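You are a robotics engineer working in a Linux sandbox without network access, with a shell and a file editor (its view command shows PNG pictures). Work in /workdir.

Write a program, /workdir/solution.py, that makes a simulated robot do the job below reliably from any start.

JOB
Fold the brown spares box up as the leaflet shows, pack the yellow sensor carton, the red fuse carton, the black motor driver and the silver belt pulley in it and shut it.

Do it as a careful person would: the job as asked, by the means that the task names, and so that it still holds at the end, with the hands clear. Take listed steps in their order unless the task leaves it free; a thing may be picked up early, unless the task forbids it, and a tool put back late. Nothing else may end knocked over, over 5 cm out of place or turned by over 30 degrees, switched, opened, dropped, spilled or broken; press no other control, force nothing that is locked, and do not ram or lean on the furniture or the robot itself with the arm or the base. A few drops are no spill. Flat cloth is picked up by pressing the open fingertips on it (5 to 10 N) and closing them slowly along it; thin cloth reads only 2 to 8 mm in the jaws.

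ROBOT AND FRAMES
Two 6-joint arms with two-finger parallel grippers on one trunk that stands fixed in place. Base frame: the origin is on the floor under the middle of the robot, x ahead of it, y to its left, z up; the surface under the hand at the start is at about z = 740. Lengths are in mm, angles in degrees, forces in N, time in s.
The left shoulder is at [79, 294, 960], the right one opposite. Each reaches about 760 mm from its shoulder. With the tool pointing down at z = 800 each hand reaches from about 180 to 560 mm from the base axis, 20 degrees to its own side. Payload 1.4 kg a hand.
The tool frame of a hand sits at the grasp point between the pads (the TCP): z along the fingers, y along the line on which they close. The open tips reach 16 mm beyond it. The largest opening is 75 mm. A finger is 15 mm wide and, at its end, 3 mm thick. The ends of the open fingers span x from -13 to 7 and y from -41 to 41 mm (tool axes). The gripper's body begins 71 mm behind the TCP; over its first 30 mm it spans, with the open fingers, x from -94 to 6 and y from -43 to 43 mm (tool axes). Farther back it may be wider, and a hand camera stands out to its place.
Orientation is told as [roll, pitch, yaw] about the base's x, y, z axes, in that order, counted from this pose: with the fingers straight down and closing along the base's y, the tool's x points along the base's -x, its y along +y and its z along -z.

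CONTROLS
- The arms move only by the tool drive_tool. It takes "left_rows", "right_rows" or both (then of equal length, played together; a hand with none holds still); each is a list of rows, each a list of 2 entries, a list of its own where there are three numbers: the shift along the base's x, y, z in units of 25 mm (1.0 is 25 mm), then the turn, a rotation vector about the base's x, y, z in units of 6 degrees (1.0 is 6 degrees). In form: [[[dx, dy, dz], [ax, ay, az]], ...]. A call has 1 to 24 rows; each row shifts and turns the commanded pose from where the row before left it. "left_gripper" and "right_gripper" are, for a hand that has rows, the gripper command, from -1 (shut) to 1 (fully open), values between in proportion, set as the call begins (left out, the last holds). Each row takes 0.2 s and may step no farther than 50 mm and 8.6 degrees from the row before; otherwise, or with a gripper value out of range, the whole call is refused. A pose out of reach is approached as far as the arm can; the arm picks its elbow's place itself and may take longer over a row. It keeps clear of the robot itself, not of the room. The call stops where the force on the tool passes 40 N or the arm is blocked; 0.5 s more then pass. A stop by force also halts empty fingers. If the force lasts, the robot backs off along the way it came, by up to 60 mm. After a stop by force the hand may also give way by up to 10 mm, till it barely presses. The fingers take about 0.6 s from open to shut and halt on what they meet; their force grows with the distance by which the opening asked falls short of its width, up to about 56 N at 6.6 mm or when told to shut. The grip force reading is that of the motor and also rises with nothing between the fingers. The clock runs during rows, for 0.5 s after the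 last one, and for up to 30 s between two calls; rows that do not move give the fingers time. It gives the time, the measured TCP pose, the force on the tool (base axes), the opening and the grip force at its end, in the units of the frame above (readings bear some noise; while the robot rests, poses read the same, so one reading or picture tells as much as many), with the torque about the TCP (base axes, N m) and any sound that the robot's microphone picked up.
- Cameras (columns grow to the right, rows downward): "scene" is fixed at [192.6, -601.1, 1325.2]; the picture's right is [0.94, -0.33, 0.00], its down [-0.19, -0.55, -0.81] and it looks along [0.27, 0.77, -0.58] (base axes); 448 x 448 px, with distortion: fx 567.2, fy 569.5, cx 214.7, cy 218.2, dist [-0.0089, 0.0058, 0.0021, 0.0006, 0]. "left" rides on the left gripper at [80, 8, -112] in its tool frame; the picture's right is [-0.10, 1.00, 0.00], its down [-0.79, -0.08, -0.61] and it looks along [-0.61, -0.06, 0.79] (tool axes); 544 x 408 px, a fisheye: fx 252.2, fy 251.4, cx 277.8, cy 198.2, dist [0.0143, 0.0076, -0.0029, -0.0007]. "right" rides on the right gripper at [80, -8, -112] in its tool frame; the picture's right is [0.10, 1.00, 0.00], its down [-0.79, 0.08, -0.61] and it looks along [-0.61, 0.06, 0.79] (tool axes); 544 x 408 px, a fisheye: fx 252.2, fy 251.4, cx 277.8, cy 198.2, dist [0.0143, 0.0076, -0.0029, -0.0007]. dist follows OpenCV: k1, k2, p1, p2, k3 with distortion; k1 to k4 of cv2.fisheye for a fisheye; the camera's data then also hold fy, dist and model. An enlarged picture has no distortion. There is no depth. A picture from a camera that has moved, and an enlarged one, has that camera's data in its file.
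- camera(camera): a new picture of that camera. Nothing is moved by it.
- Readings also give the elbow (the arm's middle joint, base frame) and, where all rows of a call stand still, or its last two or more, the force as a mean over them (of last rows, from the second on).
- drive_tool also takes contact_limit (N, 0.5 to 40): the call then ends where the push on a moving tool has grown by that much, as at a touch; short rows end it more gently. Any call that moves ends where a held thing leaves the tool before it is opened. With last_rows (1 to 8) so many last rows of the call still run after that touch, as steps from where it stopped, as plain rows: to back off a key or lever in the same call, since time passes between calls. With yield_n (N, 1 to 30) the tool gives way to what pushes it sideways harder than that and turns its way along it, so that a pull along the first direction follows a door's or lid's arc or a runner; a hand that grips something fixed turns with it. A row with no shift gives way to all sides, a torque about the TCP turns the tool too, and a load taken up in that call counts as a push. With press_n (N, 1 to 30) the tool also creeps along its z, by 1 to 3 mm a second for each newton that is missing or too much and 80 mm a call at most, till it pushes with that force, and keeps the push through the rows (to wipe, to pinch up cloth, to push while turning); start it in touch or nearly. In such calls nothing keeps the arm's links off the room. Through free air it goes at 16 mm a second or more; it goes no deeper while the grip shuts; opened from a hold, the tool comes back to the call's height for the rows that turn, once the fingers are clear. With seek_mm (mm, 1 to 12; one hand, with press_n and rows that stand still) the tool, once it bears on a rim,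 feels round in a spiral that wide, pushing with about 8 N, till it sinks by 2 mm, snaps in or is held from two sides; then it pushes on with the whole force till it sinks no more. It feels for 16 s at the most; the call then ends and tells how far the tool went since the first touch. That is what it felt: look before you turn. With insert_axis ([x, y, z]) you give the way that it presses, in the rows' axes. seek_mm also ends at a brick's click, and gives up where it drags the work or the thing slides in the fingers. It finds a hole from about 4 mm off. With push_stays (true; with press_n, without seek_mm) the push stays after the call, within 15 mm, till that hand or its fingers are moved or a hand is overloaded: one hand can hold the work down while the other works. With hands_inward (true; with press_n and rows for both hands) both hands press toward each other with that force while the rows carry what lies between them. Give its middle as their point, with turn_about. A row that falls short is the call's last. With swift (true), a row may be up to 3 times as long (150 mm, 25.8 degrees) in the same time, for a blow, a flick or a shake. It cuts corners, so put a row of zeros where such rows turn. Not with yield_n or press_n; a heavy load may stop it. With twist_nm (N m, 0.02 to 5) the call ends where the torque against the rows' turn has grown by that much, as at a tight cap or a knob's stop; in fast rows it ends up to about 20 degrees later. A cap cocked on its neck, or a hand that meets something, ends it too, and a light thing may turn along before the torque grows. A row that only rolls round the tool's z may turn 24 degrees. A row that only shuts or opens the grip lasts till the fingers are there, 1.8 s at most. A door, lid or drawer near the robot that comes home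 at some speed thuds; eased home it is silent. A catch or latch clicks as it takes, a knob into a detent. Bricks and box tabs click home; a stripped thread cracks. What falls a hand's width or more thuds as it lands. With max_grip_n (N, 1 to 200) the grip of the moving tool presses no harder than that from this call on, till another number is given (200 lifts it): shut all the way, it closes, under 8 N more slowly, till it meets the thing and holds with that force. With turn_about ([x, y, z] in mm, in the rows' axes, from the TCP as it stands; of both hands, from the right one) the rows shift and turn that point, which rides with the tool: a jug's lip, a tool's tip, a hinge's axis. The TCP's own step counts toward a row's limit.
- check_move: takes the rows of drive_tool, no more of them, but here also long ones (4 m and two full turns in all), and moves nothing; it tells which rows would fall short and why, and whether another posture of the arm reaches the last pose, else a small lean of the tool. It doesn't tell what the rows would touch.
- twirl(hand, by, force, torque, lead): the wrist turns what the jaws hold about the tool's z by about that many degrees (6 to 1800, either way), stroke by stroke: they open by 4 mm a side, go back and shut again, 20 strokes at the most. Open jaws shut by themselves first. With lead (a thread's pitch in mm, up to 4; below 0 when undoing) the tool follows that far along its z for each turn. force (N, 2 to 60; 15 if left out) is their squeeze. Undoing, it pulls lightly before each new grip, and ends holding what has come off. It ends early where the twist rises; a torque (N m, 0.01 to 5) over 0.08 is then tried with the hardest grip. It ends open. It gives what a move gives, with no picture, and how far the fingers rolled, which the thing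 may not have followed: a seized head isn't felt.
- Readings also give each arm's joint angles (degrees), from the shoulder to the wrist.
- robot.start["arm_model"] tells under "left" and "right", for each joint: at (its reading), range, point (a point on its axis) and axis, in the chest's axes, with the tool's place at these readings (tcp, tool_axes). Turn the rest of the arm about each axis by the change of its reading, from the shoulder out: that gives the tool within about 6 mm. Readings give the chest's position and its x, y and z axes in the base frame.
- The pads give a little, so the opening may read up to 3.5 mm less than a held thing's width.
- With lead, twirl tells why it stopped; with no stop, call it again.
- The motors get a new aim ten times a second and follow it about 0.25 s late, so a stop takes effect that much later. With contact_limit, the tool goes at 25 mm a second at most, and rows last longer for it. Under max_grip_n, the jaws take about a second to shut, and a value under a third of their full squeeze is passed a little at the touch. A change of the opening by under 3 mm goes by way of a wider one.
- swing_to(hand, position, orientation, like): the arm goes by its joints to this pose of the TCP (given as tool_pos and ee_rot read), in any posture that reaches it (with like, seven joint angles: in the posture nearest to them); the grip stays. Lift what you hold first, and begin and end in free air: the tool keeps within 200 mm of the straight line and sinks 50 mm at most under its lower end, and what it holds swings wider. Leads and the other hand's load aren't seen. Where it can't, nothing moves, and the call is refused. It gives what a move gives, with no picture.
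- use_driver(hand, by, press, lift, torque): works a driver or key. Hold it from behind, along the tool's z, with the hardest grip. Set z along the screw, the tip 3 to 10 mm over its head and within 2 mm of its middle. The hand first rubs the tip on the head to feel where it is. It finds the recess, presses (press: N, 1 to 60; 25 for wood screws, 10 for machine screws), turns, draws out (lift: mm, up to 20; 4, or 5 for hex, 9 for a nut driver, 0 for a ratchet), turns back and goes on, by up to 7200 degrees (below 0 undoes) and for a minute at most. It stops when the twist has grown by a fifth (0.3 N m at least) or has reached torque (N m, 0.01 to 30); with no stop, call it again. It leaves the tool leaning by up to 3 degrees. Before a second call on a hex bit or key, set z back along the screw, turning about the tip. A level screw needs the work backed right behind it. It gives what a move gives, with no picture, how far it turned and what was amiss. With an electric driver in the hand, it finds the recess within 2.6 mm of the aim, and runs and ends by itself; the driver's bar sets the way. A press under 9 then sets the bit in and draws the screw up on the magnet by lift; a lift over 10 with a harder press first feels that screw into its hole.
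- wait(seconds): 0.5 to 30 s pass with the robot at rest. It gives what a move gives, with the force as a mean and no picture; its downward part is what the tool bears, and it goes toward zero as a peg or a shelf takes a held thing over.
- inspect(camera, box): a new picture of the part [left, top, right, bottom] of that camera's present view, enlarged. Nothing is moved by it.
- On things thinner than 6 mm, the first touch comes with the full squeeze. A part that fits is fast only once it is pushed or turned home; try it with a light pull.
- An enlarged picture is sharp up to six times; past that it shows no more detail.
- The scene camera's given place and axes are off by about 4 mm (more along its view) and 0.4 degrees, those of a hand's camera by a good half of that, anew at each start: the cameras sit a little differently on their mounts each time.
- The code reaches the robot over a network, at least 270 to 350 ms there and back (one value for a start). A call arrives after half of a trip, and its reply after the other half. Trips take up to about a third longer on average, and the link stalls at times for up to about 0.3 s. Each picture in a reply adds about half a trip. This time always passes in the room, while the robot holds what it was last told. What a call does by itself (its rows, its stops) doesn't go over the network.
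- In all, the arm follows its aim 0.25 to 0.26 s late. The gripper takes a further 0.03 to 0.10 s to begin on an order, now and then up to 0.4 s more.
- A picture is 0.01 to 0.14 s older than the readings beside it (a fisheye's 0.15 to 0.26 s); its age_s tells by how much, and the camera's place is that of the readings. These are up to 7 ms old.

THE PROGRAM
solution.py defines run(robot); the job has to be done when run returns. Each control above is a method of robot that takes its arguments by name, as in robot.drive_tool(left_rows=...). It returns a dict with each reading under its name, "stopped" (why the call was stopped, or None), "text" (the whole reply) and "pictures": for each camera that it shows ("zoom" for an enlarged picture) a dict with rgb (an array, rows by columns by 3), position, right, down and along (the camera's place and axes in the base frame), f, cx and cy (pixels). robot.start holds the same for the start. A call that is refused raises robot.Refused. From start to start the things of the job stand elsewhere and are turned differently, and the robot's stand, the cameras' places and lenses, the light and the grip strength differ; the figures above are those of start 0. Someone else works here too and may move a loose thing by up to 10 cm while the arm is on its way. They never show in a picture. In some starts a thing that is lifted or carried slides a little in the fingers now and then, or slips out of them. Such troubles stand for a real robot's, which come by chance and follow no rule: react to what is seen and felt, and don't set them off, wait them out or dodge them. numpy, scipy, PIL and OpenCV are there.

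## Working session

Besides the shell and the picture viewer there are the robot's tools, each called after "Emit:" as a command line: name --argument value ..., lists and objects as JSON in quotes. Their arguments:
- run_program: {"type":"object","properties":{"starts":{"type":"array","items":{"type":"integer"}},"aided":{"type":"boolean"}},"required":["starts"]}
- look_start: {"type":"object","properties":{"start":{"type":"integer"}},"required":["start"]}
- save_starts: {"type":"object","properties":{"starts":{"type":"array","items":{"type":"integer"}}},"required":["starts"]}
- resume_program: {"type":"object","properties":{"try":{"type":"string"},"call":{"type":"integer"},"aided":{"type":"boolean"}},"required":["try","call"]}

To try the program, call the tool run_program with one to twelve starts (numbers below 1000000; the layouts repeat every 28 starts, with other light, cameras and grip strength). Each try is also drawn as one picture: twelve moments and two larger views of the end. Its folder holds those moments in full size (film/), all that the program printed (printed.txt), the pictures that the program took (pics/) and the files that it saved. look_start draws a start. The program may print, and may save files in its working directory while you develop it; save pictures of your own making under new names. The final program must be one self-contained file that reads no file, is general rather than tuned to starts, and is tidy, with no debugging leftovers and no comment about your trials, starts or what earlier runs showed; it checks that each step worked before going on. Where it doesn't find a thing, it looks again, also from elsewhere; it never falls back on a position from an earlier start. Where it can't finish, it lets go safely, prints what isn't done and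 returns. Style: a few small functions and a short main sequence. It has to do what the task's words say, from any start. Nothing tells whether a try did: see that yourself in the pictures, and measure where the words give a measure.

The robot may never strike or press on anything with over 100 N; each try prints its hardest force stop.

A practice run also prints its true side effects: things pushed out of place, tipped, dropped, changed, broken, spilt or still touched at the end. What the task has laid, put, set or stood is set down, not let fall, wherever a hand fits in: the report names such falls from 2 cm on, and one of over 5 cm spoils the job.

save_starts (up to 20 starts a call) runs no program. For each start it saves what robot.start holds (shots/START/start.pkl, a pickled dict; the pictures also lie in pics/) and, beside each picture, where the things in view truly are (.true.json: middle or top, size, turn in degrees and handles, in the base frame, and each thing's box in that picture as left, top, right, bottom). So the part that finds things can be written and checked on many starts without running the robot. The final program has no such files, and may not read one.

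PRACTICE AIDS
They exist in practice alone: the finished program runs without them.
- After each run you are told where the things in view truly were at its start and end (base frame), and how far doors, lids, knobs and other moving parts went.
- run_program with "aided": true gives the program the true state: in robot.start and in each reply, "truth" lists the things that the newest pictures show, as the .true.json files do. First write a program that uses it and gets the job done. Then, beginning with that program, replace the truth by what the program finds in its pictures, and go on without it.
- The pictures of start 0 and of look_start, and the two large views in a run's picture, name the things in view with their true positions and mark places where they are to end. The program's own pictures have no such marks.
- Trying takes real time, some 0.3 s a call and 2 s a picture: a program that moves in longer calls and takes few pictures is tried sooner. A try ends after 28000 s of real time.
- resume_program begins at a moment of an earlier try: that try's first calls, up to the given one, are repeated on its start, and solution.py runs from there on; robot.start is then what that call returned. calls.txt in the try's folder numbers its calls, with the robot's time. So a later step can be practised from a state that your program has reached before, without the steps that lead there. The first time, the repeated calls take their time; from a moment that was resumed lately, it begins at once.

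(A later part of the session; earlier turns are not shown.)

```bash
cd /workdir; cat src/f_parts.py
```

```text
# ---------------------------------------------------------------------------- the parts and the table

def block(length, width):
    return np.array([(u * length / 2, v * width / 2, z) for u in (1, -1) for v in (1, -1) for z in (0, 20)])


def disc(diameter):
    return np.array([turn(UP * angle) @ [diameter / 2, 0, 20] for angle in range(0, 360, 20)])


# size: length and width; shape: of what shows in the colour; colour: test of red and blue hue and of brightness
Part = namedtuple("Part", "size shape slot colour")
PARTS = {
    "yellow sensor carton": Part((75, 32), block(75, 32), (23, 27), lambda r, b, light: (b < -0.7) & (r > -0.05) & (r + b < -0.45)),
    "red fuse carton": Part((50, 36), block(50, 36), (35, -25), lambda r, b, light: (r > 0.25) & (r + b > 0.25)),
    "black motor driver": Part((62, 42), block(62, 37), (-33, -25), lambda r, b, light: (
        (r < 0.25) & (r - b < 0.25) & (light < np.where(r > -0.14, 0.8, 0.4)) | (r < -0.3) & (r + b < -0.66))),
    "silver belt pulley": Part((39, 39), disc(39), (-45, 27), lambda r, b, light: (np.hypot(r, b) < 0.14) & (light > 0.85)),
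}
STEP = 4
GRID = np.stack(np.meshgrid(np.arange(60, 780, STEP), np.arange(-520, 640, STEP), [TABLE], indexing="ij"), -1)[:, :, 0]


def is_round(name):
    return len(set(PARTS[name].size)) == 1


def round_brush(radius):
    return cv2.getStructuringElement(cv2.MORPH_ELLIPSE, (2 * radius + 1,) * 2)


def laid(points, pose):
    """Base-frame places of a thing's points when it lies on the table at pose (x, y, yaw)."""
    return np.asarray(points) @ turn(UP * pose[2]).T + [pose[0], pose[1], TABLE]


def cells(points):
    """Column and row of points in the grid over the table."""
    return ((points - GRID[0, 0])[..., 1::-1] / STEP).astype("f4")


def covered(points):
    """The grid's cells within the convex hull of points."""
    return cv2.fillConvexPoly(np.zeros(GRID.shape[:2], "u1"), cv2.convexHull(cells(points).round().astype("i4")), 1)


def distances(mask):
    """From each cell of the grid to the nearest that is set."""
    return cv2.distanceTransform((mask == 0).astype("u1"), cv2.DIST_L2, 5) * STEP


def read(chart, points):
    return sample(chart, cells(points)[None])[0]


def likeness(view, shape, pose, patch):
    """Shared part of a convex patch of the picture and a shape's outline."""
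    outline = cv2.convexHull(view.pixels(laid(shape, pose)).astype("f4"))
    shared = cv2.intersectConvexConvex(outline, patch)[0]
    return shared / (cv2.contourArea(outline) + cv2.contourArea(patch) - shared)


def sightings(view, name):
    """Likeness and pose of each patch of a part's colour that is about its size and lies on mat or card."""
    part, green = PARTS[name], view.rgb[..., 1]
    mask = part.colour(view.hue[..., 0], view.hue[..., 1], green / np.median(green[view.mat | view.card])).astype("u1")
    mask = cv2.morphologyEx(mask, cv2.MORPH_OPEN, round_brush(2)) if is_round(name) else cv2.medianBlur(mask, 3)
    places = GRID[::2, ::2].reshape(-1, 3)
    pixels, found = view.pixels(places + part.shape.mean(0)), []
    for contour in cv2.findContours(mask, cv2.RETR_LIST, cv2.CHAIN_APPROX_NONE)[0]:
        hull, area = cv2.convexHull(contour), -cv2.contourArea(contour, oriented=True)
        if not 60 < area < 12000:
            continue
        middle = contour.mean((0, 1))
        patch = (hull + 0.5 * unit(hull - middle)).astype("f4")
        ring = contour + 7 * unit(contour - middle)
        place = places[np.linalg.norm(pixels - middle, axis=1).argmin()]
        seeds = [np.array([*place[:2], yaw]) for yaw in range(0, 180, 20)]
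        seed = max(seeds, key=lambda pose: likeness(view, part.shape, pose, patch))
        if sample((view.mat | view.card).astype("f4"), ring).mean() > 0.5 and likeness(view, part.shape, seed, patch) > 0.4:
            pose, fit = climb(lambda pose: likeness(view, part.shape, pose, patch), seed, np.diag([4, 4, 8]))
            found.append((fit * np.sqrt(area / cv2.contourArea(hull)), pose))
    return found


LOOKOUTS = [(hand, Way((x, y * OWN_SIDE[hand], z), stance(180 + off * OWN_SIDE[hand], pitch)))
            for x, y, z, off, pitch in ((450, 200, 140, 0, 25), (490, 110, 140, -15, 35), (430, 330, 130, 0, 25),
                                        (340, 120, 170, 0, 5), (300, 300, 150, -60, 0)) for hand in HANDS]


def aside(hand):
    return Way((300, 280 * OWN_SIDE[hand], 130), stance(180, 10))


def look_from(cell, hand, way):
    cell.move({hand: [way], OTHER[hand]: [aside(OTHER[hand])]}, {hand: 75}, hold=2, frame=BASE_FRAME)
    return cell.look(hand, leeway=3)


class Table:
    """Where the parts lie, and how much room there is on the mat."""

    def __init__(self, cell, views):
        self.parts = {}
        self.watch(views)
        for name in PARTS:
            self.find(cell, name)
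        mat = np.any([sample(view.mat.astype("u1"), view.pixels(GRID), cv2.INTER_NEAREST) for view in views], axis=0)
        mat = cv2.morphologyEx(mat.astype("u1"), cv2.MORPH_OPEN, round_brush(1))
        blank = covered(laid(CONTOUR[0], cell.state[POSE]))
        regions = cv2.connectedComponents(mat | cv2.dilate(blank, round_brush(4)) | cv2.dilate(self.taken(), round_brush(7)))[1]
        free = regions == regions[blank > 0].max()
        table = covered(GRID[free & (mat > 0)])
        self.to_fixtures = distances(cv2.erode(table, round_brush(4)) & ~free)
        self.room = distances(1 - (table & free))

    def watch(self, views):
        """Notes where the views show parts."""
        for name in PARTS:
            found = [(fit - np.linalg.norm(view.place[:2] - pose[:2]) / 2000, pose)
                     for view in views for fit, pose in sightings(view, name)]
            fit, pose = max(found, key=lambda sighting: sighting[0], default=(0, None))
            if fit > 0.62:
                self.parts[name] = pose

    def find(self, cell, name):
        """A part's pose; if it is not known, the hands look for it from one place after another."""
        for hand, way in LOOKOUTS:
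            if name not in self.parts:
                self.watch([look_from(cell, hand, way)])
        if name not in self.parts:
            raise Trouble(f"the {name} is not to be seen")
        return self.parts[name]

    def footprint(self, name):
        return laid(block(*PARTS[name].size), self.parts[name])

    def taken(self, but=None):
        """The grid's cells on which parts lie."""
        return sum((covered(self.footprint(name)) for name in self.parts if name != but), np.zeros(GRID.shape[:2], "u1"))


# ---------------------------------------------------------------------------- moving the parts

GRIP = np.array([-2, 0, 8.0])   # of the tool, where it holds a part
CARRYING_HEIGHT = WALL + 26


class Grasp(namedtuple("Grasp", "hand azimuth pitch roll")):
    """How a hand stands to a part: the camera toward azimuth, along the part's length."""

    def over(self, pose, height, force=0, pace=30):
        return Way((*pose[:2], height), stance(*self[1:]), GRIP, -force * UP, pace)

    def descent(self, pose):
        return [self.over(pose, 32, pace=14), self.over(pose, 14, pace=6), self.over(pose, 8, 3, 3)]

    def for_laying(self, cell, pose):
        """The like hold that lays the part along a pose, with the camera off the robot's body; None if out of reach."""
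        pitches = np.arange(min(28, (pose[0] - 278) / 2), -5, -4)
        grasps = [Grasp(self.hand, 180 + pose[2], pitch, 0) for pitch in sorted(pitches, key=lambda p: abs(p - self.pitch))]
        return next((grasp for grasp in grasps if cell.reaches(self.hand, grasp.over(pose, 8))), None)


def grasp_for(cell, name, pose, hands):
    """The handiest grasp across a part's width that one of the hands can reach, or None."""
    if is_round(name):
        azimuths = [(azimuth, 0) for azimuth in range(100, 261, 20)]
    else:
        azimuths = [((pose[2] + half + skew) % 360, abs(skew)) for half in (0, 180) for skew in (0, 10, -10)]
    choices = [(skew + 1.5 * abs(roll) + abs(pitch - 16) / 2 + abs(azimuth - 180) / 15 - pose[1] * OWN_SIDE[hand] / 40,
                Grasp(hand, azimuth, pitch, roll)) for hand in hands for azimuth, skew in azimuths
               for pitch in (-10, 3, 16, 26, 35, 44) for roll in (0, 8, -8, 15, -15)]
    return next((grasp for _, grasp in sorted(choices)
                 if all(cell.reaches(grasp.hand, grasp.over(pose, height)) for height in (8, CARRYING_HEIGHT))), None)


def holds_part(cell, hand):
    return 14 < cell.gap(hand) < 66


def pick_up(cell, table, name, hands=HANDS):
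    """Goes over a part, looks at it from there and grips it; returns the grasp."""
    looked = None
    for _ in range(8):
        pose = table.find(cell, name)
        grasp = grasp_for(cell, name, pose, hands)
        if grasp is None:
            raise Trouble(f"the {name} lies out of reach")
        hand, above = grasp.hand, grasp.over(pose, CARRYING_HEIGHT)
        if looked is None or looked[0] != hand or np.linalg.norm(looked[1] - pose[:2]) > 30 or abs(looked[2] - grasp.azimuth) > 25:
            ready = Way((400, 170 * OWN_SIDE[hand], 110), stance(180, 15))
            cell.move({hand: [ready, above], OTHER[hand]: [aside(OTHER[hand])]}, {hand: 75}, hold=2, frame=BASE_FRAME)
            del table.parts[name]
            table.watch([cell.look(hand, leeway=3)])
            looked = (hand, pose[:2], grasp.azimuth) if name in table.parts else None
            continue
        opening = min(PARTS[name].size[1] + (15 if is_inside(cell, table, name, 95) else 28), 75)
        cell.move({hand: [above, *grasp.descent(pose)]}, {hand: opening}, frame=BASE_FRAME)
        if cell.tip(hand, GRIP)[2] < 20:
            cell.move({hand: [grasp.over(pose, 8, 1)]}, {hand: 0}, hold=6, frame=BASE_FRAME, max_grip_n=28)
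            cell.move({hand: [grasp.over(pose, 26, pace=8)]}, frame=BASE_FRAME)
            if holds_part(cell, hand):
                cell.carrier = hand
                return grasp
        cell.move({hand: [grasp.over(pose, 26), above]}, {hand: 75}, frame=BASE_FRAME, max_grip_n=200)
        looked = None
    raise Trouble(f"the {name} does not come up")


def carry(cell, grasp, pose, height):
    """Takes the held part over a pose; returns the grasp there, or None if the part has slipped out."""
    hand, laying = grasp.hand, grasp.for_laying(cell, pose)
    if laying is None:
        raise Trouble(f"the {hand} hand cannot lay its part down")
    here = cell.arms[hand].goal[0] + cell.arms[hand].goal[1] @ GRIP
    cell.move({hand: [grasp.over(here, height, pace=20), laying.over(pose, height)]}, hold=2, frame=BASE_FRAME)
    return laying if holds_part(cell, hand) else None


def set_down(cell, laying, pose):
    """Lowers the held part until it stands at a pose and lets go; returns False, still holding it, if it meets something."""
    hand = laying.hand
    cell.move({hand: [laying.over(pose, cell.tip(hand, GRIP)[2]), *laying.descent(pose), laying.over(pose, 7, 5)]}, hold=2, frame=BASE_FRAME)
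    down = cell.tip(hand, GRIP)[2] < 26
    if down:
        cell.move({hand: [laying.over(pose, 8, 1)]}, {hand: cell.gap(hand) + 10}, hold=3, frame=BASE_FRAME, max_grip_n=200)
        cell.carrier = None
    cell.move({hand: [laying.over(pose, 35, pace=8), laying.over(pose, CARRYING_HEIGHT, pace=15)]}, hold=0, frame=BASE_FRAME)
    return down


def slot_pose(cell, name):
    return np.r_[laid([*PARTS[name].slot, 0], cell.state[POSE])[:2], cell.state[POSE][2]]


def is_inside(cell, table, name, bounds):
    """Whether a part is known to lie within bounds about the box's middle."""
    origin, frame = box_frame(cell.state)
    return name in table.parts and (np.abs((laid(PARTS[name].shape, table.parts[name]) - origin) @ frame)[:, :2] < bounds).all()


def pack(cell, table, name):
    """Lays a part in the box, and lays it anew if it is in the way of the wings or the flap."""
    for bounds in [(68, 60)] * 3 + [(88, 80)] * 3:
        if is_inside(cell, table, name, bounds):
            return
        grasp = pick_up(cell, table, name)
        hand = grasp.hand
        del table.parts[name]
        for _ in range(3):
            grasp = carry(cell, grasp, slot_pose(cell, name), CARRYING_HEIGHT)
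            if grasp is None:
                break
            cell.look(hand, leeway=4)
            if set_down(cell, grasp, slot_pose(cell, name)):
                table.parts[name] = slot_pose(cell, name)
                break
        else:
            raise Trouble(f"the {name} does not go into the box")
        cell.carrier = None
        cell.move({hand: [Way((25, 0, 115), stance(180, 5))]}, {hand: 75}, hold=2, max_grip_n=200)
        table.watch([cell.look(hand, leeway=3)])
    raise Trouble(f"the {name} does not stay in the box")


def check_packing(cell, table):
    for name in PARTS:
        pack(cell, table, name)


def parking_spot(cell, table, name, grasp, zone):
    """The nearest pose off the zone where a part can be laid from a grasp, or None."""
    radius = np.hypot(*PARTS[name].size) / 2
    free = np.minimum(table.room, distances(zone | table.taken(but=name)) - 12) > radius + 16
    spots = GRID[::4, ::4][free[::4, ::4]] * [1, 1, 0]
    reach = np.linalg.norm((spots - cell.arms[grasp.hand].pivots[0])[:, :2], axis=1)
    spots = spots[(reach < 540) & (spots[:, 0] > 290)]
    spots = spots[np.argsort(np.linalg.norm((spots - table.parts[name])[:, :2], axis=1) + 0.5 * spots[:, 0])]
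    return next((spot for spot in spots if grasp.for_laying(cell, spot)), None)


def park(cell, table, name, zone):
    """Lays a part down off the zone; returns False if no hand can."""
    grasps = [grasp_for(cell, name, table.parts[name], hands) for hands in (HANDS, ["left"], ["right"])]
    for grasp in filter(None, grasps):
        spot = parking_spot(cell, table, name, grasp, zone)
        if spot is not None:
            grasp = pick_up(cell, table, name, [grasp.hand])
            del table.parts[name]
            height = CARRYING_HEIGHT if cell.angle("far side") > 20 else 56
            laying = carry(cell, grasp, spot, height)
            if laying and set_down(cell, laying, spot):
                table.parts[name] = spot
            elif laying:
                raise Trouble(f"the {name} meets something")
            cell.carrier = None
            cell.move({}, {grasp.hand: 75}, hold=3, max_grip_n=200)
            table.watch([cell.look(grasp.hand, leeway=3)])
            table.find(cell, name)
            return True
    return False
```

```bash
cd /workdir; cat src/g_lid.py src/h_main.py; cat dev/dbg.py
```

```text
# ---------------------------------------------------------------------------- the lid

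def lid_angles(back, total, flap=0):
    return {"back wall": back, "lid": total - back, "flap": flap}


def lid_total(cell):
    """The angle by which the lid has turned, from 0 when flat to 180 when shut."""
    return cell.angle("back wall") + cell.angle("lid")


def lift_lid(cell, last=72, end_flap=35):
    """Holds the box by its front wall, and draws the lid up by its flap so that it stays off the mat."""
    hold, ways = Way((0, 73, 28), stance(180, 10), pace=15), []
    for total in np.linspace(lid_total(cell), last, 9):
        flap = np.interp(total, [0, last], [85, end_flap])
        point = on_panel(cell, "flap", (0, -288, CARD / 2), lid_angles(0.9 * total, total, flap))[0]
        force = turn(-U * total) @ (UP - np.interp(total, [5, 25], [0, 4]) * V) * min(total / 8, 1)
        ways.append(Way(point, stance(180, 22, total + flap - 90), force=force, pace=16))
    grips = {"left": hold, "right": ways[0]}
    cell.move({hand: [way._replace(point=way.point + 60 * UP, pace=30)] * 2 + [way] for hand, way in grips.items()}, {"left": 44, "right": 64})
    cell.move({"left": [hold._replace(force=-5 * UP)]}, dict.fromkeys(HANDS, 0), hold=4)
    cell.move({"right": ways, "left": [hold._replace(force=2 * V - 5 * UP)]})
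    cell.pause(SETTING_TIME)
    rest = ways[4]._replace(force=(0, 0, 0))
    cell.move({"right": [*ways[-2:4:-1], rest], "left": [hold]})
    cell.move({"right": [rest] * 3 + [rest._replace(point=rest.point + 55 * UP)],
               "left": [hold] * 3 + [hold._replace(point=hold.point + 60 * UP, pace=30), waiting("left", 130)]}, dict.fromkeys(HANDS, 60))


def cradle(cell, total, push=0.0):
    """The right hand's way: its upper finger turns the lid, and in the end its lower one backs the back wall."""
    lean = np.interp(total, [140, 158, 180], [46, 33, 12])
    back = np.interp(total, [lid_total(cell), 135], [cell.angle("back wall"), 90])
    corner = on_panel(cell, "lid", (0, -270, 0), lid_angles(back, total))[0]
    depth = np.interp(total, [65, 120, 160, 180], [45, 76, 74, 68])
    force = turn(-U * total) @ UP * np.interp(total, [60, 130], [0.8, 2]) + push * V
    point = corner + depth * turn(-U * max(total, 105 - lean)) @ V
    return Way(np.maximum(point, [0, -999, 80 * np.sin(lean * RAD) + 8]), stance(180, 5, -lean), CORNER + 39.5 * V, force, 14)


def fingertip(point, force=(0, 0, 0), pace=8):
    """The left hand's way, with shut fingers that lean away from the front of the box."""
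    return Way(point, stance(180, 5, 28), CORNER - 2.3 * V, force, pace)


def stop(push=0.0):
    return fingertip((0, 78.5, 42), -push * V)


def bring_lid_over(cell, last=156):
    totals = np.linspace(lid_total(cell), 125, 10)
    ways = [cradle(cell, total) for total in totals]
    behind = ways[0]._replace(point=ways[0].point - 55 * V, force=(0, 0, 0), pace=30)
    cell.move({"right": [behind._replace(point=behind.point + 80 * UP), behind],
               "left": [fingertip((0, 110, 80), pace=30), fingertip((0, 95, 42), pace=20), stop()]}, {"left": 0, "right": 75})
    cell.move({"right": ways, "left": [stop(0.5)]})
    cell.move({"right": [cradle(cell, 135, 2)], "left": [stop(2.5)]})
    cell.move({"right": [cradle(cell, 140, 3)], "left": [stop(3.5)]})
    cell.move({"right": [cradle(cell, total, 3) for total in np.linspace(146, last, 3)]})
    cell.move({"right": [cradle(cell, last)], "left": [stop(), fingertip((0, 125, 50), pace=20), fingertip((0, 125, 95), pace=20)]})


def tuck(cell, total, flap, push):
    point, axes = on_panel(cell, "flap", (0, -292, 0), lid_angles(90, total, flap))
    return fingertip(point, push * axes[:, 2])


def tuck_flap(cell):
    """Takes the lid by a fingertip on its flap, bends the flap in and leads it down inside the front wall."""
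    first, total = cell.angle("flap"), lid_total(cell)
    push = (125 - first) / 14
    landing = [tuck(cell, total - 9, first, 0), tuck(cell, total, first + 5, 0.5)]
    cell.move({"left": [landing[0]._replace(point=landing[0].point + 30 * V, pace=20), *landing]})
    cell.move({"left": [tuck(cell, 156, flap, push * part) for flap, part in zip(np.linspace(first + 20, 114, 4), (0.3, 0.55, 0.8, 1))],
               "right": [cradle(cell, 156, part * push) for part in (0.3, 0.55, 0.8, 1)]})
    cell.move({"left": [tuck(cell, 164, 114, push), tuck(cell, 172, 110, push)], "right": [cradle(cell, 164, push), cradle(cell, 174, push)]})
    cell.move({"left": [tuck(cell, 170, 90, 0), fingertip((0, 95, 75))], "right": [cradle(cell, 176, 1)]})


def press_lid(cell):
    ways = press_ways(np.array([0, 48, WALL]), stance(180, 5, 15), 6)
    cell.move({"left": [ways[0]._replace(point=(0, 90, 105)), ways[0]._replace(point=(0, 48, 105)), ways[1]._replace(pace=6), *ways[2:]],
               "right": [cradle(cell, 176, 1)]})
    cell.pause(SETTING_TIME)
    away = cradle(cell, 172)
    cell.move({"right": [away._replace(point=away.point + 50 * UP - 30 * V, force=(0, 0, 0)), waiting("right", 155)]})
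    cell.move({"left": [*ways[2::-1], waiting("left", 130)]})


def shut_lid(cell):
    if lid_total(cell) < 20:
        lift_lid(cell)
        cell.expect("lid", 3)
        cell.expect("flap", 60, 12)
    cell.move({"right": [Way((0, -260, 200), abreast("right", 10))]}, {"right": 75})
    cell.look("right", ["back wall"], leeway=5)
    bring_lid_over(cell)
    cell.expect("back wall", 90, 1)
    cell.expect("lid", 63, 5)
    cell.expect("flap", cell.angle("flap"), 5)
    cell.look("left", leeway=4)
    tuck_flap(cell)
    press_lid(cell)
    for name in "lid", "flap", "far wing", "near wing":
        cell.expect(name, 90, 2)
    cell.move({"left": [Way((-20, 40, 110), stance(180, 10))]}, {"left": 75}, hold=3)
    cell.look("left", ["lid"], leeway=5)
    if cell.angle("lid") < 84:
        cell.expect("back wall", 60, 15)
        cell.expect("lid", 40, 15)
        cell.expect("flap", 60, 15)
        raise Trouble("the lid springs open")


# ---------------------------------------------------------------------------- making room

# Where the box is best worked on (x, y, yaw), how far off that will do, and where fingers must find the mat
Stage = namedtuple("Stage", "ideal leeway landings")
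FOR_WALLS = Stage((396, 50, 0), (9, 35, 4), [(151, 10, 0), (-151, -10, 0), (0, 199, 0), (0, -170, 0)])
FOR_FLAPS = Stage((388, 90, 0), (16, 65, 5), [(139, -215, 0), (-139, -215, 0), (0, -328, 0)])
FOR_LID = Stage((382, 45, 0), (18, 32, 5), [(-80, 70, 0), (-80, -70, 0)])
DRAG_SPOTS = {"left": [("inner wall", 0, 160), ("inner wall", 60, 160), ("far front ear", 110, 100), ("floor", 0, 35)],
              "right": [("flap", 0, -290), ("flap", 50, -285), ("far wing", 100, -220), ("lid", 0, -215),
                        ("lid", 45, -165), ("back wall", 0, -105)]}


def box_outline(cell):
    """The card's rim as it is folded now, in the box frame."""
    turns, shifts = folded(cell.state[ANGLES])
    return np.einsum("nij,nj->ni", turns[CONTOUR[2]], CONTOUR[0]) + shifts[CONTOUR[2]]


def work_pose(cell, table, stage):
    """The best pose of the box for a stage; its present one if that is nearly as good."""
    outline = box_outline(cell)

    def cost(pose):
        cramped = np.r_[16 - read(table.room, laid(stage.landings, pose)), 16 - read(table.to_fixtures, laid(outline, pose)).min()]
        return np.square(np.r_[(pose - stage.ideal) / stage.leeway, np.maximum(cramped, 0) / 4]).sum()

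    poses = [stage.ideal + np.array([x, y, 0]) * stage.leeway for x in np.arange(-2, 2.1, 0.5) for y in np.arange(-2, 2.1, 0.2)]
    best, now = min(poses, key=cost), cell.state[POSE]
    return best if cost(now) > cost(best) + 2 else now


def swept(cell, stage, target):
    """Points that the card and the fingers come to while the box goes to a pose and is worked on there."""
    card = [laid(box_outline(cell), pose) for pose in np.linspace(cell.state[POSE], target, 5)[1:]]
    return np.vstack([*card, laid(np.multiply(stage.landings, 1.06), target)])


def slide(cell, table, target):
    """Drags the card by two spots that lie flat, under the fingertips, to a pose."""
    poses = np.linspace(cell.state[POSE], target, 7)
    down, along, up = {}, {}, {}
    for hand in HANDS:
        paths = [np.array([laid([u, v, CARD], pose) - TABLE * UP for pose in poses])
                 for panel, u, v in DRAG_SPOTS[hand] if all(cell.angle(name) < 15 for name in lineage(panel))]
        path = max(paths, key=lambda p: min(p[:, 0].min(), 235) + 5 * min(read(table.room, p).min(), 8))
        axes = abreast(hand, 10)
        down[hand] = press_ways(path[0], axes, 7)
        along[hand] = [Way(b, axes, CORNER, 3.6 * (b - a) / (np.linalg.norm(b - a) + 0.5) - 7 * UP, 20) for a, b in zip(path, path[1:])]
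        up[hand] = [Way(path[-1], axes, CORNER, -7 * UP), Way(path[-1], axes, CORNER), Way(path[-1] + 72 * UP, axes, CORNER)]
    for ways in down, along, up:
        cell.move(ways, dict.fromkeys(HANDS, 0), frame=BASE_FRAME)
    cell.forget(POSE, target, [15, 15, 5])


def make_room(cell, table, stage):
    """Lays aside the parts that are in a stage's way, and slides the box to where both hands can work round it."""
    fixed = set()
    for _ in range(8):
        stand_by(cell)
        table.watch([cell.look("left", leeway=8), cell.look("right")])
        target = work_pose(cell, table, stage)
        to_zone = distances(covered(swept(cell, stage, target)))
        in_way = [name for name in table.parts.keys() - fixed
                  if read(to_zone, table.footprint(name)).min() < 10 and not is_inside(cell, table, name, 95)]
        if in_way:
            zone = covered(np.vstack([swept(cell, s, work_pose(cell, table, s)) for s in (FOR_WALLS, FOR_FLAPS, FOR_LID)]))
            fixed.update(name for name in sorted(in_way) if not park(cell, table, name, zone))
        elif np.array_equal(target, cell.state[POSE]):
            return
        else:
            slide(cell, table, target)


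# ---------------------------------------------------------------------------- the job

def go_home(cell):
    pending = set(HANDS)
    for hand in HANDS * 2:
        with suppress(cell.robot.Refused):
            if hand in pending:
                cell.swing(hand, (320, 30 + 160 * OWN_SIDE[hand], 170), stance(180 - 10 * OWN_SIDE[hand]))
                pending.remove(hand)


def survey(cell):
    """Finds the blank, the parts and the free mat."""
    go_home(cell)
    views = [cell.find_blank("left"), cell.look("right")]
    for hand, way in LOOKOUTS[4:]:
        if not any(view.agreeing for view in views):
            cell.move({hand: [way], OTHER[hand]: [aside(OTHER[hand])]}, hold=2, frame=BASE_FRAME)
            views.append(cell.find_blank(hand))
    if not any(view.agreeing for view in views):
        raise Trouble("the blank is not to be seen")
    cell.move({hand: [Way((440, 40 + 180 * OWN_SIDE[hand], 140), stance(180, 25))] for hand in HANDS}, hold=2, frame=BASE_FRAME)
    return Table(cell, views + [cell.look(hand) for hand in HANDS])


def let_go(cell):
    """Eases off, sets down what is carried, opens the fingers and takes both hands up and clear."""
    def shifted(hand, rise, force=0):
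        place, axes, _ = cell.arms[hand].goal
        return [Way(place - BASE_FRAME[0] + rise * UP, axes, (0, 0, 0), -force * UP, 10)]

    for hand in HANDS:
        cell.resume(hand, cell.arms[hand].command)
    lowering = {hand: shifted(hand, 8 - cell.tip(hand, GRIP)[2], 2) for hand in HANDS if hand == cell.carrier}
    steps = [({hand: shifted(hand, 0) for hand in HANDS} | lowering, {}), ({}, {hand: min(cell.gap(hand) + 14, 75) for hand in HANDS})]
    steps += [({hand: shifted(hand, max(100 - cell.tip(hand)[2], 30))}, {}) for hand in HANDS]
    for ways, gaps in steps + [({hand: [aside(hand)]}, {}) for hand in HANDS]:
        with suppress(Trouble):
            cell.move(ways, gaps, hold=3, frame=BASE_FRAME, max_grip_n=200)
    cell.carrier = None
    go_home(cell)
    cell.move({}, dict.fromkeys(HANDS, 75), hold=3)


def attempt(cell, step, *args, room=None):
    """Does a step, after making room for it; after trouble it lets go, looks at the box and tries again."""
    for tries_left in range(3, -1, -1):
        try:
            if room:
                make_room(cell, *room)
            return step(cell, *args)
        except (Trouble, cell.robot.Refused) as trouble:
            print("Trouble:", trouble)
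            let_go(cell)
            if not tries_left:
                raise
            for hand in HANDS:
                cell.look(hand, leeway=15)


def job(table):
    """The steps in the leaflet's order: what each achieves, where the box lies for it, and how it is done."""
    return [("far side wall up", FOR_WALLS, raise_side, 1),
            ("near side wall up", FOR_WALLS, raise_side, -1),
            ("front ears in", FOR_WALLS, turn_ears_in, "front"),
            ("back ears in", FOR_WALLS, turn_ears_in, "back"),
            ("front wall rolled over", FOR_WALLS, raise_front),
            ("near wing up", FOR_FLAPS, raise_wing, -1),
            ("far wing up", FOR_FLAPS, raise_wing, 1),
            ("flap up", FOR_FLAPS, raise_flap),
            *[(name + " packed", None if k else FOR_LID, pack, table, name) for k, name in enumerate(PARTS)],
            ("parts checked", None, check_packing, table),
            ("lid shut", None, shut_lid)]


def run(robot):
    cell, steps = Cell(robot), job(None)
    try:
        table = attempt(cell, survey)
        steps = job(table)
        while steps:
            _, stage, *step = steps[0]
            attempt(cell, *step, room=stage and (table, stage))
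            print("Done:", steps.pop(0)[0])
        stand_by(cell)
    except (Trouble, robot.Refused):
        print("Not done:", ", ".join(step[0] for step in steps))
import pickle, time, re, numpy as np, cv2
from core import *
import core
np.set_printoptions(precision=1,suppress=True,linewidth=200)
def log(*a):
    with open('log.txt','a') as f: print(*a,file=f)
def I(v): return '('+','.join('%d'%round(x) for x in v)+')'
def overlay(view,state,path=None,scale=1.5):
    im=cv2.resize(view.lens['rgb'][...,::-1],None,fx=scale,fy=scale)
    for y in view.pixels(placed(state,RIM[0],RIM[2])[0]): cv2.circle(im,tuple(int(c) for c in (y+.5)*scale),0,(255,255,0),-1)
    if path: cv2.imwrite(path,im)
    return im
def short(n): return ''.join(w[0] for w in n.replace('right','near').replace('left','far').replace('lid wing','g').replace('wing','g').replace('lid flap','flap').split()).upper()
class Dev(Cell):
    trace=False; n=0
    def truth(s,r):
        t=r.get('truth') or []; last=s.__dict__.setdefault('last',{}); out=[]
        for x in t:
            if 'now' in x and 'spares' in x['name']:
                k=short(x['name'][17:])
                if abs(x['now']-last.get(k,0))>1.9: last[k]=x['now']; out.append('%s=%.0f'%(k,x['now']))
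            elif x['name']=='brown spares box':
                p=np.array([*x['centre'],(x['yaw']%360)-180,x['tilt']])
                if np.abs(p-last.get('pose',0)).max()>1.9: last['pose']=p; out.append(I(p))
        return ' '.join(out)
    def move(s,ways,gaps=None,hold=1,frame=None,**kw):
        if s.trace and len(ways)==1:
            (h,ws),=ways.items()
            if len(ws)>s.trace:
                for i in range(0,len(ws),s.trace): s.move({h:ws[i:i+s.trace]},gaps,0,frame)
                return
        try: Cell.move(s,ways,gaps,hold,frame,**kw)
        except Trouble as e:
            log('TROUBLE',e,[l[:200] for l in s.reply['text'].split('\n') if 'short' in l]); raise
        o,F=frame or box_frame(s.state); o2,F2=box_frame(s.state)
        snd=[]
        log('t%.0f'%s.reply['t'],*['%s%se%s%s'%(h[0],I(w[-1].point),I((o2+F2@s.tip(h,w[-1].tip)-o)@F-w[-1].point),(' g%.2g'%s.gap(h) if .5<s.gap(h)<74 else '')+(' b%.1f'%s.borne(h) if s.arms[h].spring.any() else '')) for h,w in ways.items() if len(w)],s.truth(s.reply),*snd)
    def drive(s,paths,*a):
        ends={h:(within_rows(s.arms[h].command,p)[:24] or [s.arms[h].command])[-1] for h,p in paths.items()}
        try: r=Cell.drive(s,paths,*a)
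        finally:
            st=s.reply['stopped'] or ''
            for h,e in ends.items():
                if s.arms[h].spring.any() or st:
                    p,R=s.reading(h); q=s.arms[h].inverse(*e,s.joints(h))
                    with open('stretch.txt','a') as f: print('t%.0f'%s.reply['t'],h[0],'%.0f %.1f'%(np.linalg.norm(e[0]-p),np.linalg.norm(turn_of(e[1]@R.T))),None if q is None else I(q-s.joints(h)),I(s.joints(h)),I(s.reply[h+'_force']),len(paths[h]),st[:60],file=f)
        if s.reply['stopped']: log('[blocked]' if 'blocked' in s.reply['stopped'] else '[left tool]')
        for l in s.reply['text'].split('\n'):
            if re.search('sound|heard|click|thud',l): log('SOUND',l[:150],[k for k in s.reply if 'sound' in k])
        return r
    def update(s,hand,view,guess,leeway):
        b=s.state.copy(); Cell.update(s,hand,view,guess,leeway); s.n+=1
        overlay(view,s.state,'pics/fit%03d.jpg'%s.n)
        log(' L%d'%s.n,hand[0],view.agreeing,I(s.state[POSE]),*['%s=%.0f'%(short(n),a) for n,a,o in zip(NAMES,s.state[ANGLES],s.__dict__.setdefault('seen',np.zeros(len(NAMES)))) if abs(a-o)>1.9]); s.seen=s.state[ANGLES].copy()
        return view
    def zoom(s,pt=(0,0,20),half=170):
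        o,F=box_frame(s.state); pic=s.scene; d=o+F@pt-pic['position']; z=d@pic['along']
        x=d@pic['right']/z*pic['f']+pic['cx']; y=d@pic['down']/z*pic['f']+pic['cy']; k=half/z*pic['f']
        r=s.robot.inspect(camera='scene',box=[int(max(0,x-k)),int(max(0,y-k)),int(min(448,x+k)),int(min(448,y+k))]); log('  zoom',s.truth(r))
    def borne(self, hand):
        arm = self.arms[hand]
        return (arm.joints + arm.spring - self.joints(hand)) * SERVO @ arm.spring / (arm.spring * SERVO @ arm.spring)
    def snap(s,h): log('  snap',s.truth(s.robot.camera(camera=h)))
    def keep(s,name):
        s.ncalls=s.robot.n
        pickle.dump({k:v for k,v in s.__dict__.items() if k not in('robot','reply')},open(name+'.pkl','wb')); log('KEEP',name,'call',s.robot.n)
class Count:
    def __init__(s,r): s.r=r; s.n=0; s.start=r.start; s.Refused=r.Refused
    def __getattr__(s,k):
        def f(**kw):
            out=getattr(s.r,k)(**kw); s.n+=1; return out
        return f
def cell_for(robot,path=None,n0=0):
    robot=Count(robot)
    import os; os.makedirs('pics',exist_ok=True)
    if path is None:
        c=Dev(robot); c.scene={k:v for k,v in robot.start['pictures']['scene'].items() if k!='rgb'}; return c
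    import glob; r,n=path.split('/'); r=r if '_' in r else r+'_*'
    c=Dev.__new__(Dev); c.__dict__.update(pickle.load(open(glob.glob(f'/workdir/runs/{r}/{n}.pkl')[0],'rb'))); c.robot=robot; c.reply=robot.start; c.n=0; c.trace=False; c.clicks=0; c.carrier=None; [a.__dict__.setdefault('adrift',False) for a in c.arms.values()]; [a.limits.__setitem__((2,0),LEAST_ELBOW) for a in c.arms.values()]; robot.n=getattr(c,'ncalls',n0)
    return c
def true_tip(c,h,tip):
    """tip place from the hand's picture, the box taken as known"""
    keep=c.state.copy(),c.doubt.copy()
    view=View(c.robot.camera(camera=h)['pictures'][h],c.arms[h].cast)
    c.doubt=np.eye(len(c.state))*1e-4; c.forget(FAULTS[h][REMAINDER],0,[15,15,15,5,5,5])
    best=None
    for dz in (0,10,20):
        for dx in (-10,0,10):
            g=c.state.copy(); g[FAULTS[h][REMAINDER]]=[dx,0,dz,0,0,0]; f=c.fit(h,view,g,0)
            if best is None or f.agreeing>best.agreeing: best=f
    c.aim_camera(h,view,best.state); c.n+=1; overlay(view,best.state,'pics/fit%03d.jpg'%c.n)
    p,R=c.arms[h].true_pose(c.joints(h),best.state[FAULTS[h]]); o,F=box_frame(c.state)
    out='cam%d %s rem%s'%(best.agreeing,I((p+R@tip-o)@F),best.state[FAULTS[h][REMAINDER]].round(1))
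    c.state,c.doubt=keep
    return out
def play(c,h):
    """true less read joint angles from the hand's picture, beyond the model, and the gravity loads"""
    keep=c.state.copy(),c.doubt.copy(); arm=c.arms[h]
    view=View(c.robot.camera(camera=h)['pictures'][h],arm.cast)
    c.doubt=np.eye(len(c.state))*1e-4; c.forget(FAULTS[h][REMAINDER],0,[1.5,1.5,1.5,.1,.1,.1]); k=FAULTS[h][:6]; c.forget(k,c.state[k],[.3,.4,.4,6,6,3])
    best=None
    for a in (0,3,-3,6):
        for b in (0,3,-3):
            g=c.state.copy(); g[k[3]]+=a; g[k[4]]+=b; f=c.fit(h,view,g,0)
            if best is None or f.agreeing>best.agreeing: best=f
    q=c.joints(h); place,axes,rates,piv=arm.forward(q); m=place-axes@[44,0,100]
    loads=np.array([np.cross(m-piv[j],-0.0118*UP)@rates[3:,j] for j in (3,4,5)])
    out=best.agreeing,(best.state-keep[0])[k],loads,q-arm.joints
    c.state,c.doubt=keep
    return out
core.print=lambda *a: log('PRINT',*a)
def items(r):
    return ' '.join('%s%s'%(x['name'][:3],I([*x['centre'],x['yaw'],x.get('tilt',0)])) for x in r.get('truth') or [] if x['name'] in PARTS)
_watch=Table.watch
def watch(s,views):
    b={k:v.copy() for k,v in s.parts.items()}; _watch(s,views)
    log('  W',*['%s%s'%(k[:3],I(v)) for k,v in s.parts.items() if k not in b or np.abs(v-b[k])[:2].max()>2])
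Table.watch=watch
_truth=Dev.truth
def truth2(s,r):
    out=_truth(s,r); last=s.last
    for x in r.get('truth') or []:
        if x['name'] in PARTS:
            p=np.array([*x['centre'],x['yaw'],x.get('tilt',0)])
            if np.abs(p-last.get(x['name'],0)).max()>1.9: last[x['name']]=p; out+=' '+x['name'][:3]+I(p)
    return out
Dev.truth=truth2
def full(robot,path=None,first=0,last=99):
    c=cell_for(robot,path)
    try:
        if not hasattr(c,'table'): c.table=attempt(c,survey); c.keep('s')
        for k,(name,stage,*step) in enumerate(job(c.table)):
            if first<=k<=last:
                log('STEP',k,name)
                attempt(c,*step,room=stage and (c.table,stage)); c.zoom(); c.keep('k%d'%k)
        stand_by(c)
    except (Trouble,robot.Refused) as e: log('GAVE UP',e)
    return c
```

```bash
cd /workdir; ls runs | tail -8; cat lg sm; cat runs/086_start10/log.txt | sed -E 's/ b0\.[89]//g' | head -80
```

```text
080_start41
081_start10
082_start28
082_start29
083_start10
084_start10
085_start10
086_start10
#!/bin/bash
# lg [run dir pattern] [first step] [last step]: log of a run
d=$(ls -d /workdir/runs/*${1}* | tail -1); echo $d
awk -v a=${2:--1} -v b=${3:-99} 'BEGIN{k=-1} /^STEP/{k=$2+0} k>=a&&k<=b' $d/log.txt | sed 's/  */ /g; s/ *$//' | tr '\n' '|'; echo
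#!/bin/bash
# summary of the runs with this number
for d in /workdir/runs/${1}_*; do echo -n "$(basename $d): "; awk '/^t[0-9]/{t=$1} /^STEP/{printf "[%s %s] ",$2,t} /TROUBLE|PRINT|GAVE/{printf "%s; ",substr($0,1,130)} /SOUND/{printf "%s; ", (/click/?"click":substr($0,7,60))} END{print t}' $d/log.txt; done
t313 l(0,199,75)e(1,0,1) r(0,-32,75)e(1,-1,-1) FFE=83 yel(582,172,750,14,0) red(617,71,750,158,0) bla(631,-19,749,-92,0) sil(624,-140,750,-59,0)
 L1 r 154 (411,60,0) FFE=83 NFE=83
t317 r(0,-32,3)e(-4,1,-1) 
 L2 l 165 (411,63,1)
t319 
t322 l(0,199,0)e(-4,-1,-4) b0.5 
t324 l(0,182,-4)e(-3,0,0) r(0,-32,3)e(-6,-1,-2) 
t327 l(0,158,64)e(2,-19,-4) b0.5 IW=15 WT=49 FW=11
t330 l(0,199,75)e(1,2,-3) r(0,-32,3)e(-5,-1,-1) IW=-0 WT=21 FW=-0
 L3 l 162 (412,61,2) FW=8
t332 
t335 l(0,199,0)e(-2,1,-2) g40 b0.7 WT=15
t340 l(0,76,76)e(-6,-6,4) g40 b0.5 r(0,-32,3)e(-6,2,-1) IW=10 WT=47 FW=70 FS=87 FFE=88 NFE=87
t342 l(0,199,75)e(-1,-1,1) g40 r(0,-32,3)e(-5,1,0) IW=1 WT=23 FW=32 NFE=83
 L4 l 168 (410,62,1) FW=31 WT=25
t345 l(0,177,51)e(-3,2,0) g50 
t351 l(0,45,56)e(-5,-7,-1) g50 WT=76 IW=11 FW=89 FFE=90 NFE=92
t352 l(0,47,30)e(-5,-1,12) g35 b1.3 WT=74 IW=46 FW=80 NFE=90 NS=90 FS=90
[left tool]
t356 l(0,66,21)e(-5,-4,-1) g25 IW=63 WT=89 FW=88
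t359 r(0,-155,115)e(-3,-4,-6) 
t361 l(0,67,12)e(-4,-3,3) g30 (417,66,741,0,0) IW=58 FW=90 WT=93
t363 l(0,75,16)e(0,-7,2) g8.5 (417,59,742,-1,1) IW=110 WT=70
t374 l(0,75,90)e(3,-2,-2) (417,66,741,-1,0) IW=65 WT=52 FW=52 FFE=87 NFE=87
t376 l(-20,50,110)e(-6,3,-1) r(0,-155,115)e(-2,-1,0) 
 L5 l 381 (408,62,0) FW=52 WT=52 IW=65 FBE=87
PRINT Trouble: the front wall's tabs do not hold
t378 l(381,115,125)e(-2,2,0) r(412,-96,130)e(0,0,-1) 
t380 
t382 l(381,115,155)e(-4,3,1) 
t384 r(412,-96,160)e(1,0,-1) g14 
t387 l(300,280,130)e(-3,3,4) 
t392 r(300,-280,130)e(2,0,2) g14 
t396 
 L6 l 317 (409,65,0)
 L7 r 327 (411,64,-1)
t401 l(-20,50,110)e(0,-1,3) r(0,-155,115)e(0,1,1) 
 L8 l 360 (408,62,0)
t406 l(0,155,115)e(0,0,-2) r(0,-32,75)e(2,0,2) 
t409 r(0,-32,3)e(-3,-1,-3) 
 L9 l 144 (411,69,0)
t413 l(0,110,59)e(1,0,3) g50 
t417 l(0,44,49)e(4,7,4) g50 b1.1 WT=55
t419 l(0,47,30)e(4,12,19) g36 b1.5 IW=80 WT=41 FW=59 FFE=98 NFE=98
t421 l(0,80,85)e(5,-2,2) g35 IW=65 WT=46 FW=52 FFE=88 NFE=88
t423 r(0,-32,75)e(4,1,2) 
t425 l(0,75,90)e(4,-3,5) 
t428 l(-20,50,110)e(2,-1,1) r(0,-155,115)e(1,1,-5) 
 L10 l 361 (407,64,-1) IW=64
PRINT Trouble: the front wall's tabs do not hold
t430 l(391,119,126)e(0,0,-1) r(410,-88,126)e(-1,1,-1) 
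t432 
t434 l(391,119,156)e(0,1,-2) 
t436 r(410,-88,156)e(-1,0,-5) g14 
t439 l(300,280,130)e(3,2,1) 
t443 r(300,-280,130)e(3,1,0) g14 
t448 
 L11 l 310 (409,67,0) IW=62
 L12 r 323 (411,66,-1)
t452 l(-20,50,110)e(0,-1,2) r(0,-155,115)e(2,2,2) 
 L13 l 334 (408,64,-1) IW=65
t457 l(0,155,115)e(1,1,-2) r(0,-32,75)e(1,1,2) 
t460 r(0,-32,3)e(-2,0,-2) 
 L14 l 140 (411,69,0)
t464 l(0,111,60)e(1,1,3) g50 
t468 l(0,44,51)e(4,20,-6) g50 b0.7 IW=58 WT=62 FW=32
t470 l(0,47,30)e(4,28,-12) g35 b0.4 IW=76 FW=6 WT=71 FFE=86 NFE=84
t472 l(0,66,21)e(1,19,-2) g26 b0.6 IW=83 FW=10 WT=75 FFE=88 NFE=88
t475 r(0,-155,115)e(2,2,-2) (415,60,742,-1,0) IW=85
t477 l(0,67,12)e(0,5,1) g30 (416,52,742,-2,0) IW=88 FW=2 WT=72 FFE=86 NFE=85
t479 l(0,75,16)e(6,12,21) g3.8 (426,47,742,1,0) IW=80 FW=-0 WT=39
t481 l(0,73,16)e(8,-3,12) g6.8 b2.3 IW=91 WT=57
[left tool]
t484 l(0,78,7)e(-3,-15,-5) (425,56,741,1,0) IW=105 FW=3 NFE=88 WT=79 FFE=90 FS=92
t486 l(0,73,10)e(-3,1,-2) (425,64,742,1,0) IW=101 FW=11
t488 l(0,67,12)e(-3,1,-2) g30 (426,77,742,1,0) IW=96 NFE=91
t490 l(0,75,16)e(-1,-1,-3) FW=14 IW=65 NFE=84 FFE=87 WT=52
t491 l(0,73,16)e(-9,2,-10) b-0.3 
t494 l(0,78,7)e(-14,-3,-9) b0.7 
t495 l(0,73,10)e(-4,2,-4) 
```

```bash
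cd /workdir; for r in 083 084 085; do echo == $r; cat runs/${r}_start10/log.txt | sed -E 's/ b0\.[89]//g' | head -45; done
```

```text
== 083
t366 l(0,174,56)e(-4,2,-1) g35 (419,62,741,1,0) FBE=78 WT=10 FW=40 yel(582,172,750,14,0) red(617,71,750,158,0) bla(631,-19,749,-92,0) sil(624,-140,750,-59,0)
t369 l(0,107,80)e(-3,0,-4) g35 b1.0 FW=65 NFE=86
t371 l(0,63,84)e(-5,0,-3) g35 IW=6 WT=19 FW=90 NFE=91
t372 l(0,47,69)e(-5,0,-2) g35 b0.7 WT=51 IW=12 NFE=93
t374 l(0,45,56)e(-5,-3,-1) g35 WT=75
t375 l(0,44,38)e(-5,0,1) g35 WT=99 IW=22 NS=90
t376 l(0,47,30)e(-5,-6,-2) g35 IW=34
t377 l(0,63,25)e(-14,0,-19) g28 b0.5 IW=59 NFE=90
t378 l(0,66,22)e(-17,-5,-17) g26 b0.5 
t380 l(0,68,20)e(-16,-5,-14) g22 b0.5 IW=74 WT=89
t382 l(0,70,19)e(-17,-5,-13) g17 b0.5 IW=95 WT=74
[left tool]
t384 l(0,72,18)e(-19,-2,-18) g12 b0.4 IW=101 WT=78
t386 l(0,74,17)e(-20,-4,-17) g9.4 b0.4 
t387 
t389 l(0,73,17)e(-17,0,-11) g8.6 (420,61,744,1,2) IW=104
t390 l(0,73,17)e(-1,0,2) g40 (420,61,741,1,0)
t391 l(0,73,80)e(6,-5,3) g40 IW=102
== 084
t313 l(0,199,75)e(1,0,1) r(0,-32,75)e(2,-1,0) FFE=83 yel(582,172,750,14,0) red(617,71,750,158,0) bla(631,-19,749,-92,0) sil(624,-140,750,-59,0)
 L1 r 154 (412,60,0) FFE=83 NFE=83
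t317 r(0,-32,3)e(-5,0,-2) 
 L2 l 168 (411,63,1)
PUSH 4.7
t319 l(0,199,32)e(-5,2,1) 
t320 l(0,199,32)e(0,0,1) 
t321 l(0,199,14)e(-3,1,2) 
t323 l(0,199,0)e(0,0,1) 
t324 l(0,199,0)e(-2,1,-3) b0.6 
t325 l(0,199,0)e(-2,0,-3) b0.6 
t327 l(0,182,-3)e(-3,1,0) r(0,-32,3)e(-6,-1,-2) 
t329 l(0,182,-3)e(-3,0,0) 
t330 l(0,182,4)e(-3,0,-5) 
t331 l(0,181,12)e(-3,0,-3) IW=2 WT=3 FW=4
t332 l(0,180,19)e(-3,-1,-1) WT=5 FW=6
t333 l(0,178,26)e(-3,-1,-2) IW=5 FW=9
t334 l(0,176,33)e(-3,-2,-1) IW=7 WT=8 FW=11
t335 l(0,174,40)e(6,-30,2) b0.1 IW=-0 WT=-0 FW=0
t336 l(0,170,47)e(8,-36,1) b-0.1 
t337 l(0,167,53)e(8,-36,-1) b-0.1 
t338 l(0,163,59)e(7,-33,-3) b0.0 
t339 l(0,158,65)e(7,-34,-4) b-0.0 
t341 l(0,199,75)e(2,2,-1) r(0,-32,3)e(-7,0,-1) 
  snap 
PUSH 4.7
t345 l(0,199,0)e(-3,0,-3) b0.5 
t347 l(0,182,-3)e(-4,0,0) r(0,-32,3)e(-6,-1,-2) 
t351 l(0,158,65)e(3,-32,-6) b0.0 
t353 l(0,199,75)e(3,2,0) r(0,-32,3)e(-7,0,-1) 
  snap 
PUSH 6
t356 l(0,199,0)e(-6,1,-3) b0.5 
t359 l(0,182,-3)e(-5,1,0) r(0,-32,3)e(-6,-1,-2) 
t362 l(0,158,65)e(5,-40,-5) b-0.0 
t364 l(0,199,75)e(2,2,0) r(0,-32,3)e(-6,0,-1) 
  snap 
PUSH 7
t368 l(0,199,0)e(-6,1,-4) b0.5 
t370 l(0,182,-4)e(-5,1,0) r(0,-32,3)e(-7,-1,-2) 
t374 l(0,158,65)e(2,-19,-3) b0.5 IW=15 WT=50 FW=11
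t376 l(0,199,75)e(2,0,0) r(0,-32,3)e(-7,-1,-1) IW=-0 WT=22 FW=-0
  snap 
== 085
t313 l(0,199,75)e(1,0,1) r(0,-32,75)e(1,-1,-1) FFE=83 yel(582,172,750,14,0) red(617,71,750,158,0) bla(631,-19,749,-92,0) sil(624,-140,750,-59,0)
 L1 r 154 (411,60,0) FFE=83 NFE=83
t317 r(0,-32,3)e(-4,0,-1) 
 L2 l 155 (411,63,1)
t320 l(0,199,0)e(-5,1,-4) b0.5 
t323 l(0,182,-4)e(-5,1,0) r(0,-32,3)e(-6,-2,-2) 
t326 l(0,158,64)e(-6,-26,-6) b0.4 IW=15 WT=62 FW=7
t329 l(0,199,75)e(1,1,-2) r(0,-32,3)e(-6,-1,-1) IW=2 WT=29 FW=-0
 L3 l 143 (412,60,2) FW=16
t331 
t334 l(0,199,0)e(0,0,-2) g40 b0.7 IW=-1 WT=15
t335 l(0,199,2)e(-1,1,-3) g40 r(0,-32,3)e(-7,2,-1) 
t338 l(0,173,2)e(-1,2,-1) g40 b1.0 r(0,-32,3)e(-7,2,-1) WT=25
t339 l(0,169,10)e(0,-3,-1) g40 b0.7 r(0,-32,3)e(-7,2,-1) IW=4 WT=36
t340 l(0,155,36)e(0,-8,-3) g40 b0.5 r(0,-32,3)e(-7,2,-1) IW=6 WT=45 FW=12
t342 l(0,135,56)e(0,-5,-5) g40 b0.7 r(0,-32,3)e(-7,3,0) WT=48 FW=26
t343 l(0,110,70)e(-2,-2,-3) g40 r(0,-32,3)e(-7,3,0) FW=47 FFE=85
t344 l(0,86,75)e(-1,-4,0) g40 b0.7 r(0,-32,3)e(-7,3,-1) FW=66 FFE=87 FS=87
t345 l(0,76,75)e(-1,-4,1) g40 b0.6 r(0,-32,3)e(-7,3,-1) FW=73 NFE=88
t347 l(0,199,75)e(-1,-3,0) g40 r(0,-32,3)e(-6,1,-1) IW=2 WT=29 FW=34 NFE=83
 L4 l 229 (410,62,1) FW=30 WT=41
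t350 l(0,171,55)e(-3,1,-1) g35 
t353 l(0,90,83)e(-1,2,-2) g35 b1.2 WT=36 FW=65 NFE=86
t355 l(0,60,82)e(-2,-1,0) g35 WT=39 FW=84 FFE=89 NFE=89
t356 l(0,47,69)e(-2,-5,1) g35 IW=8 WT=54 FW=89 NFE=91
t358 l(0,45,56)e(-3,-8,11) g35 b1.3 WT=58 FFE=91 NFE=93
t359 l(0,44,38)e(-3,-10,24) g35 b1.7 WT=67
t360 l(0,47,30)e(-3,-13,29) g35 b1.9 WT=70
False
t362 l(0,66,21)e(-3,-7,28) g25 b4.1 WT=82 NS=88
t365 r(0,-155,115)e(0,0,-2) 
t367 l(0,67,12)e(-2,-6,33) g30 WT=95 FW=86 FFE=89 NFE=89 FS=90
t369 l(0,75,16)e(4,-8,31) (421,62,741,0,0) WT=97 IW=4
t371 l(0,73,16)e(4,-7,33) b4.8 
t373 l(0,78,7)e(1,-10,35) b1.6 IW=9 NS=90
t375 l(0,73,10)e(5,-6,36) IW=6
t377 l(0,67,12)e(12,-7,33) g30 (428,68,741,-1,0) IW=10 WT=94 FW=83
t379 l(0,75,16)e(16,-12,30) (431,68,741,-1,0) IW=13 WT=93
t380 l(0,73,16)e(18,-11,33) b4.7 
TROUBLE stopped in row 6 (left hand): the force on the tool passed its limit at 40 N (the readings are from after the stop); the commanded pose is now the measured one []
```

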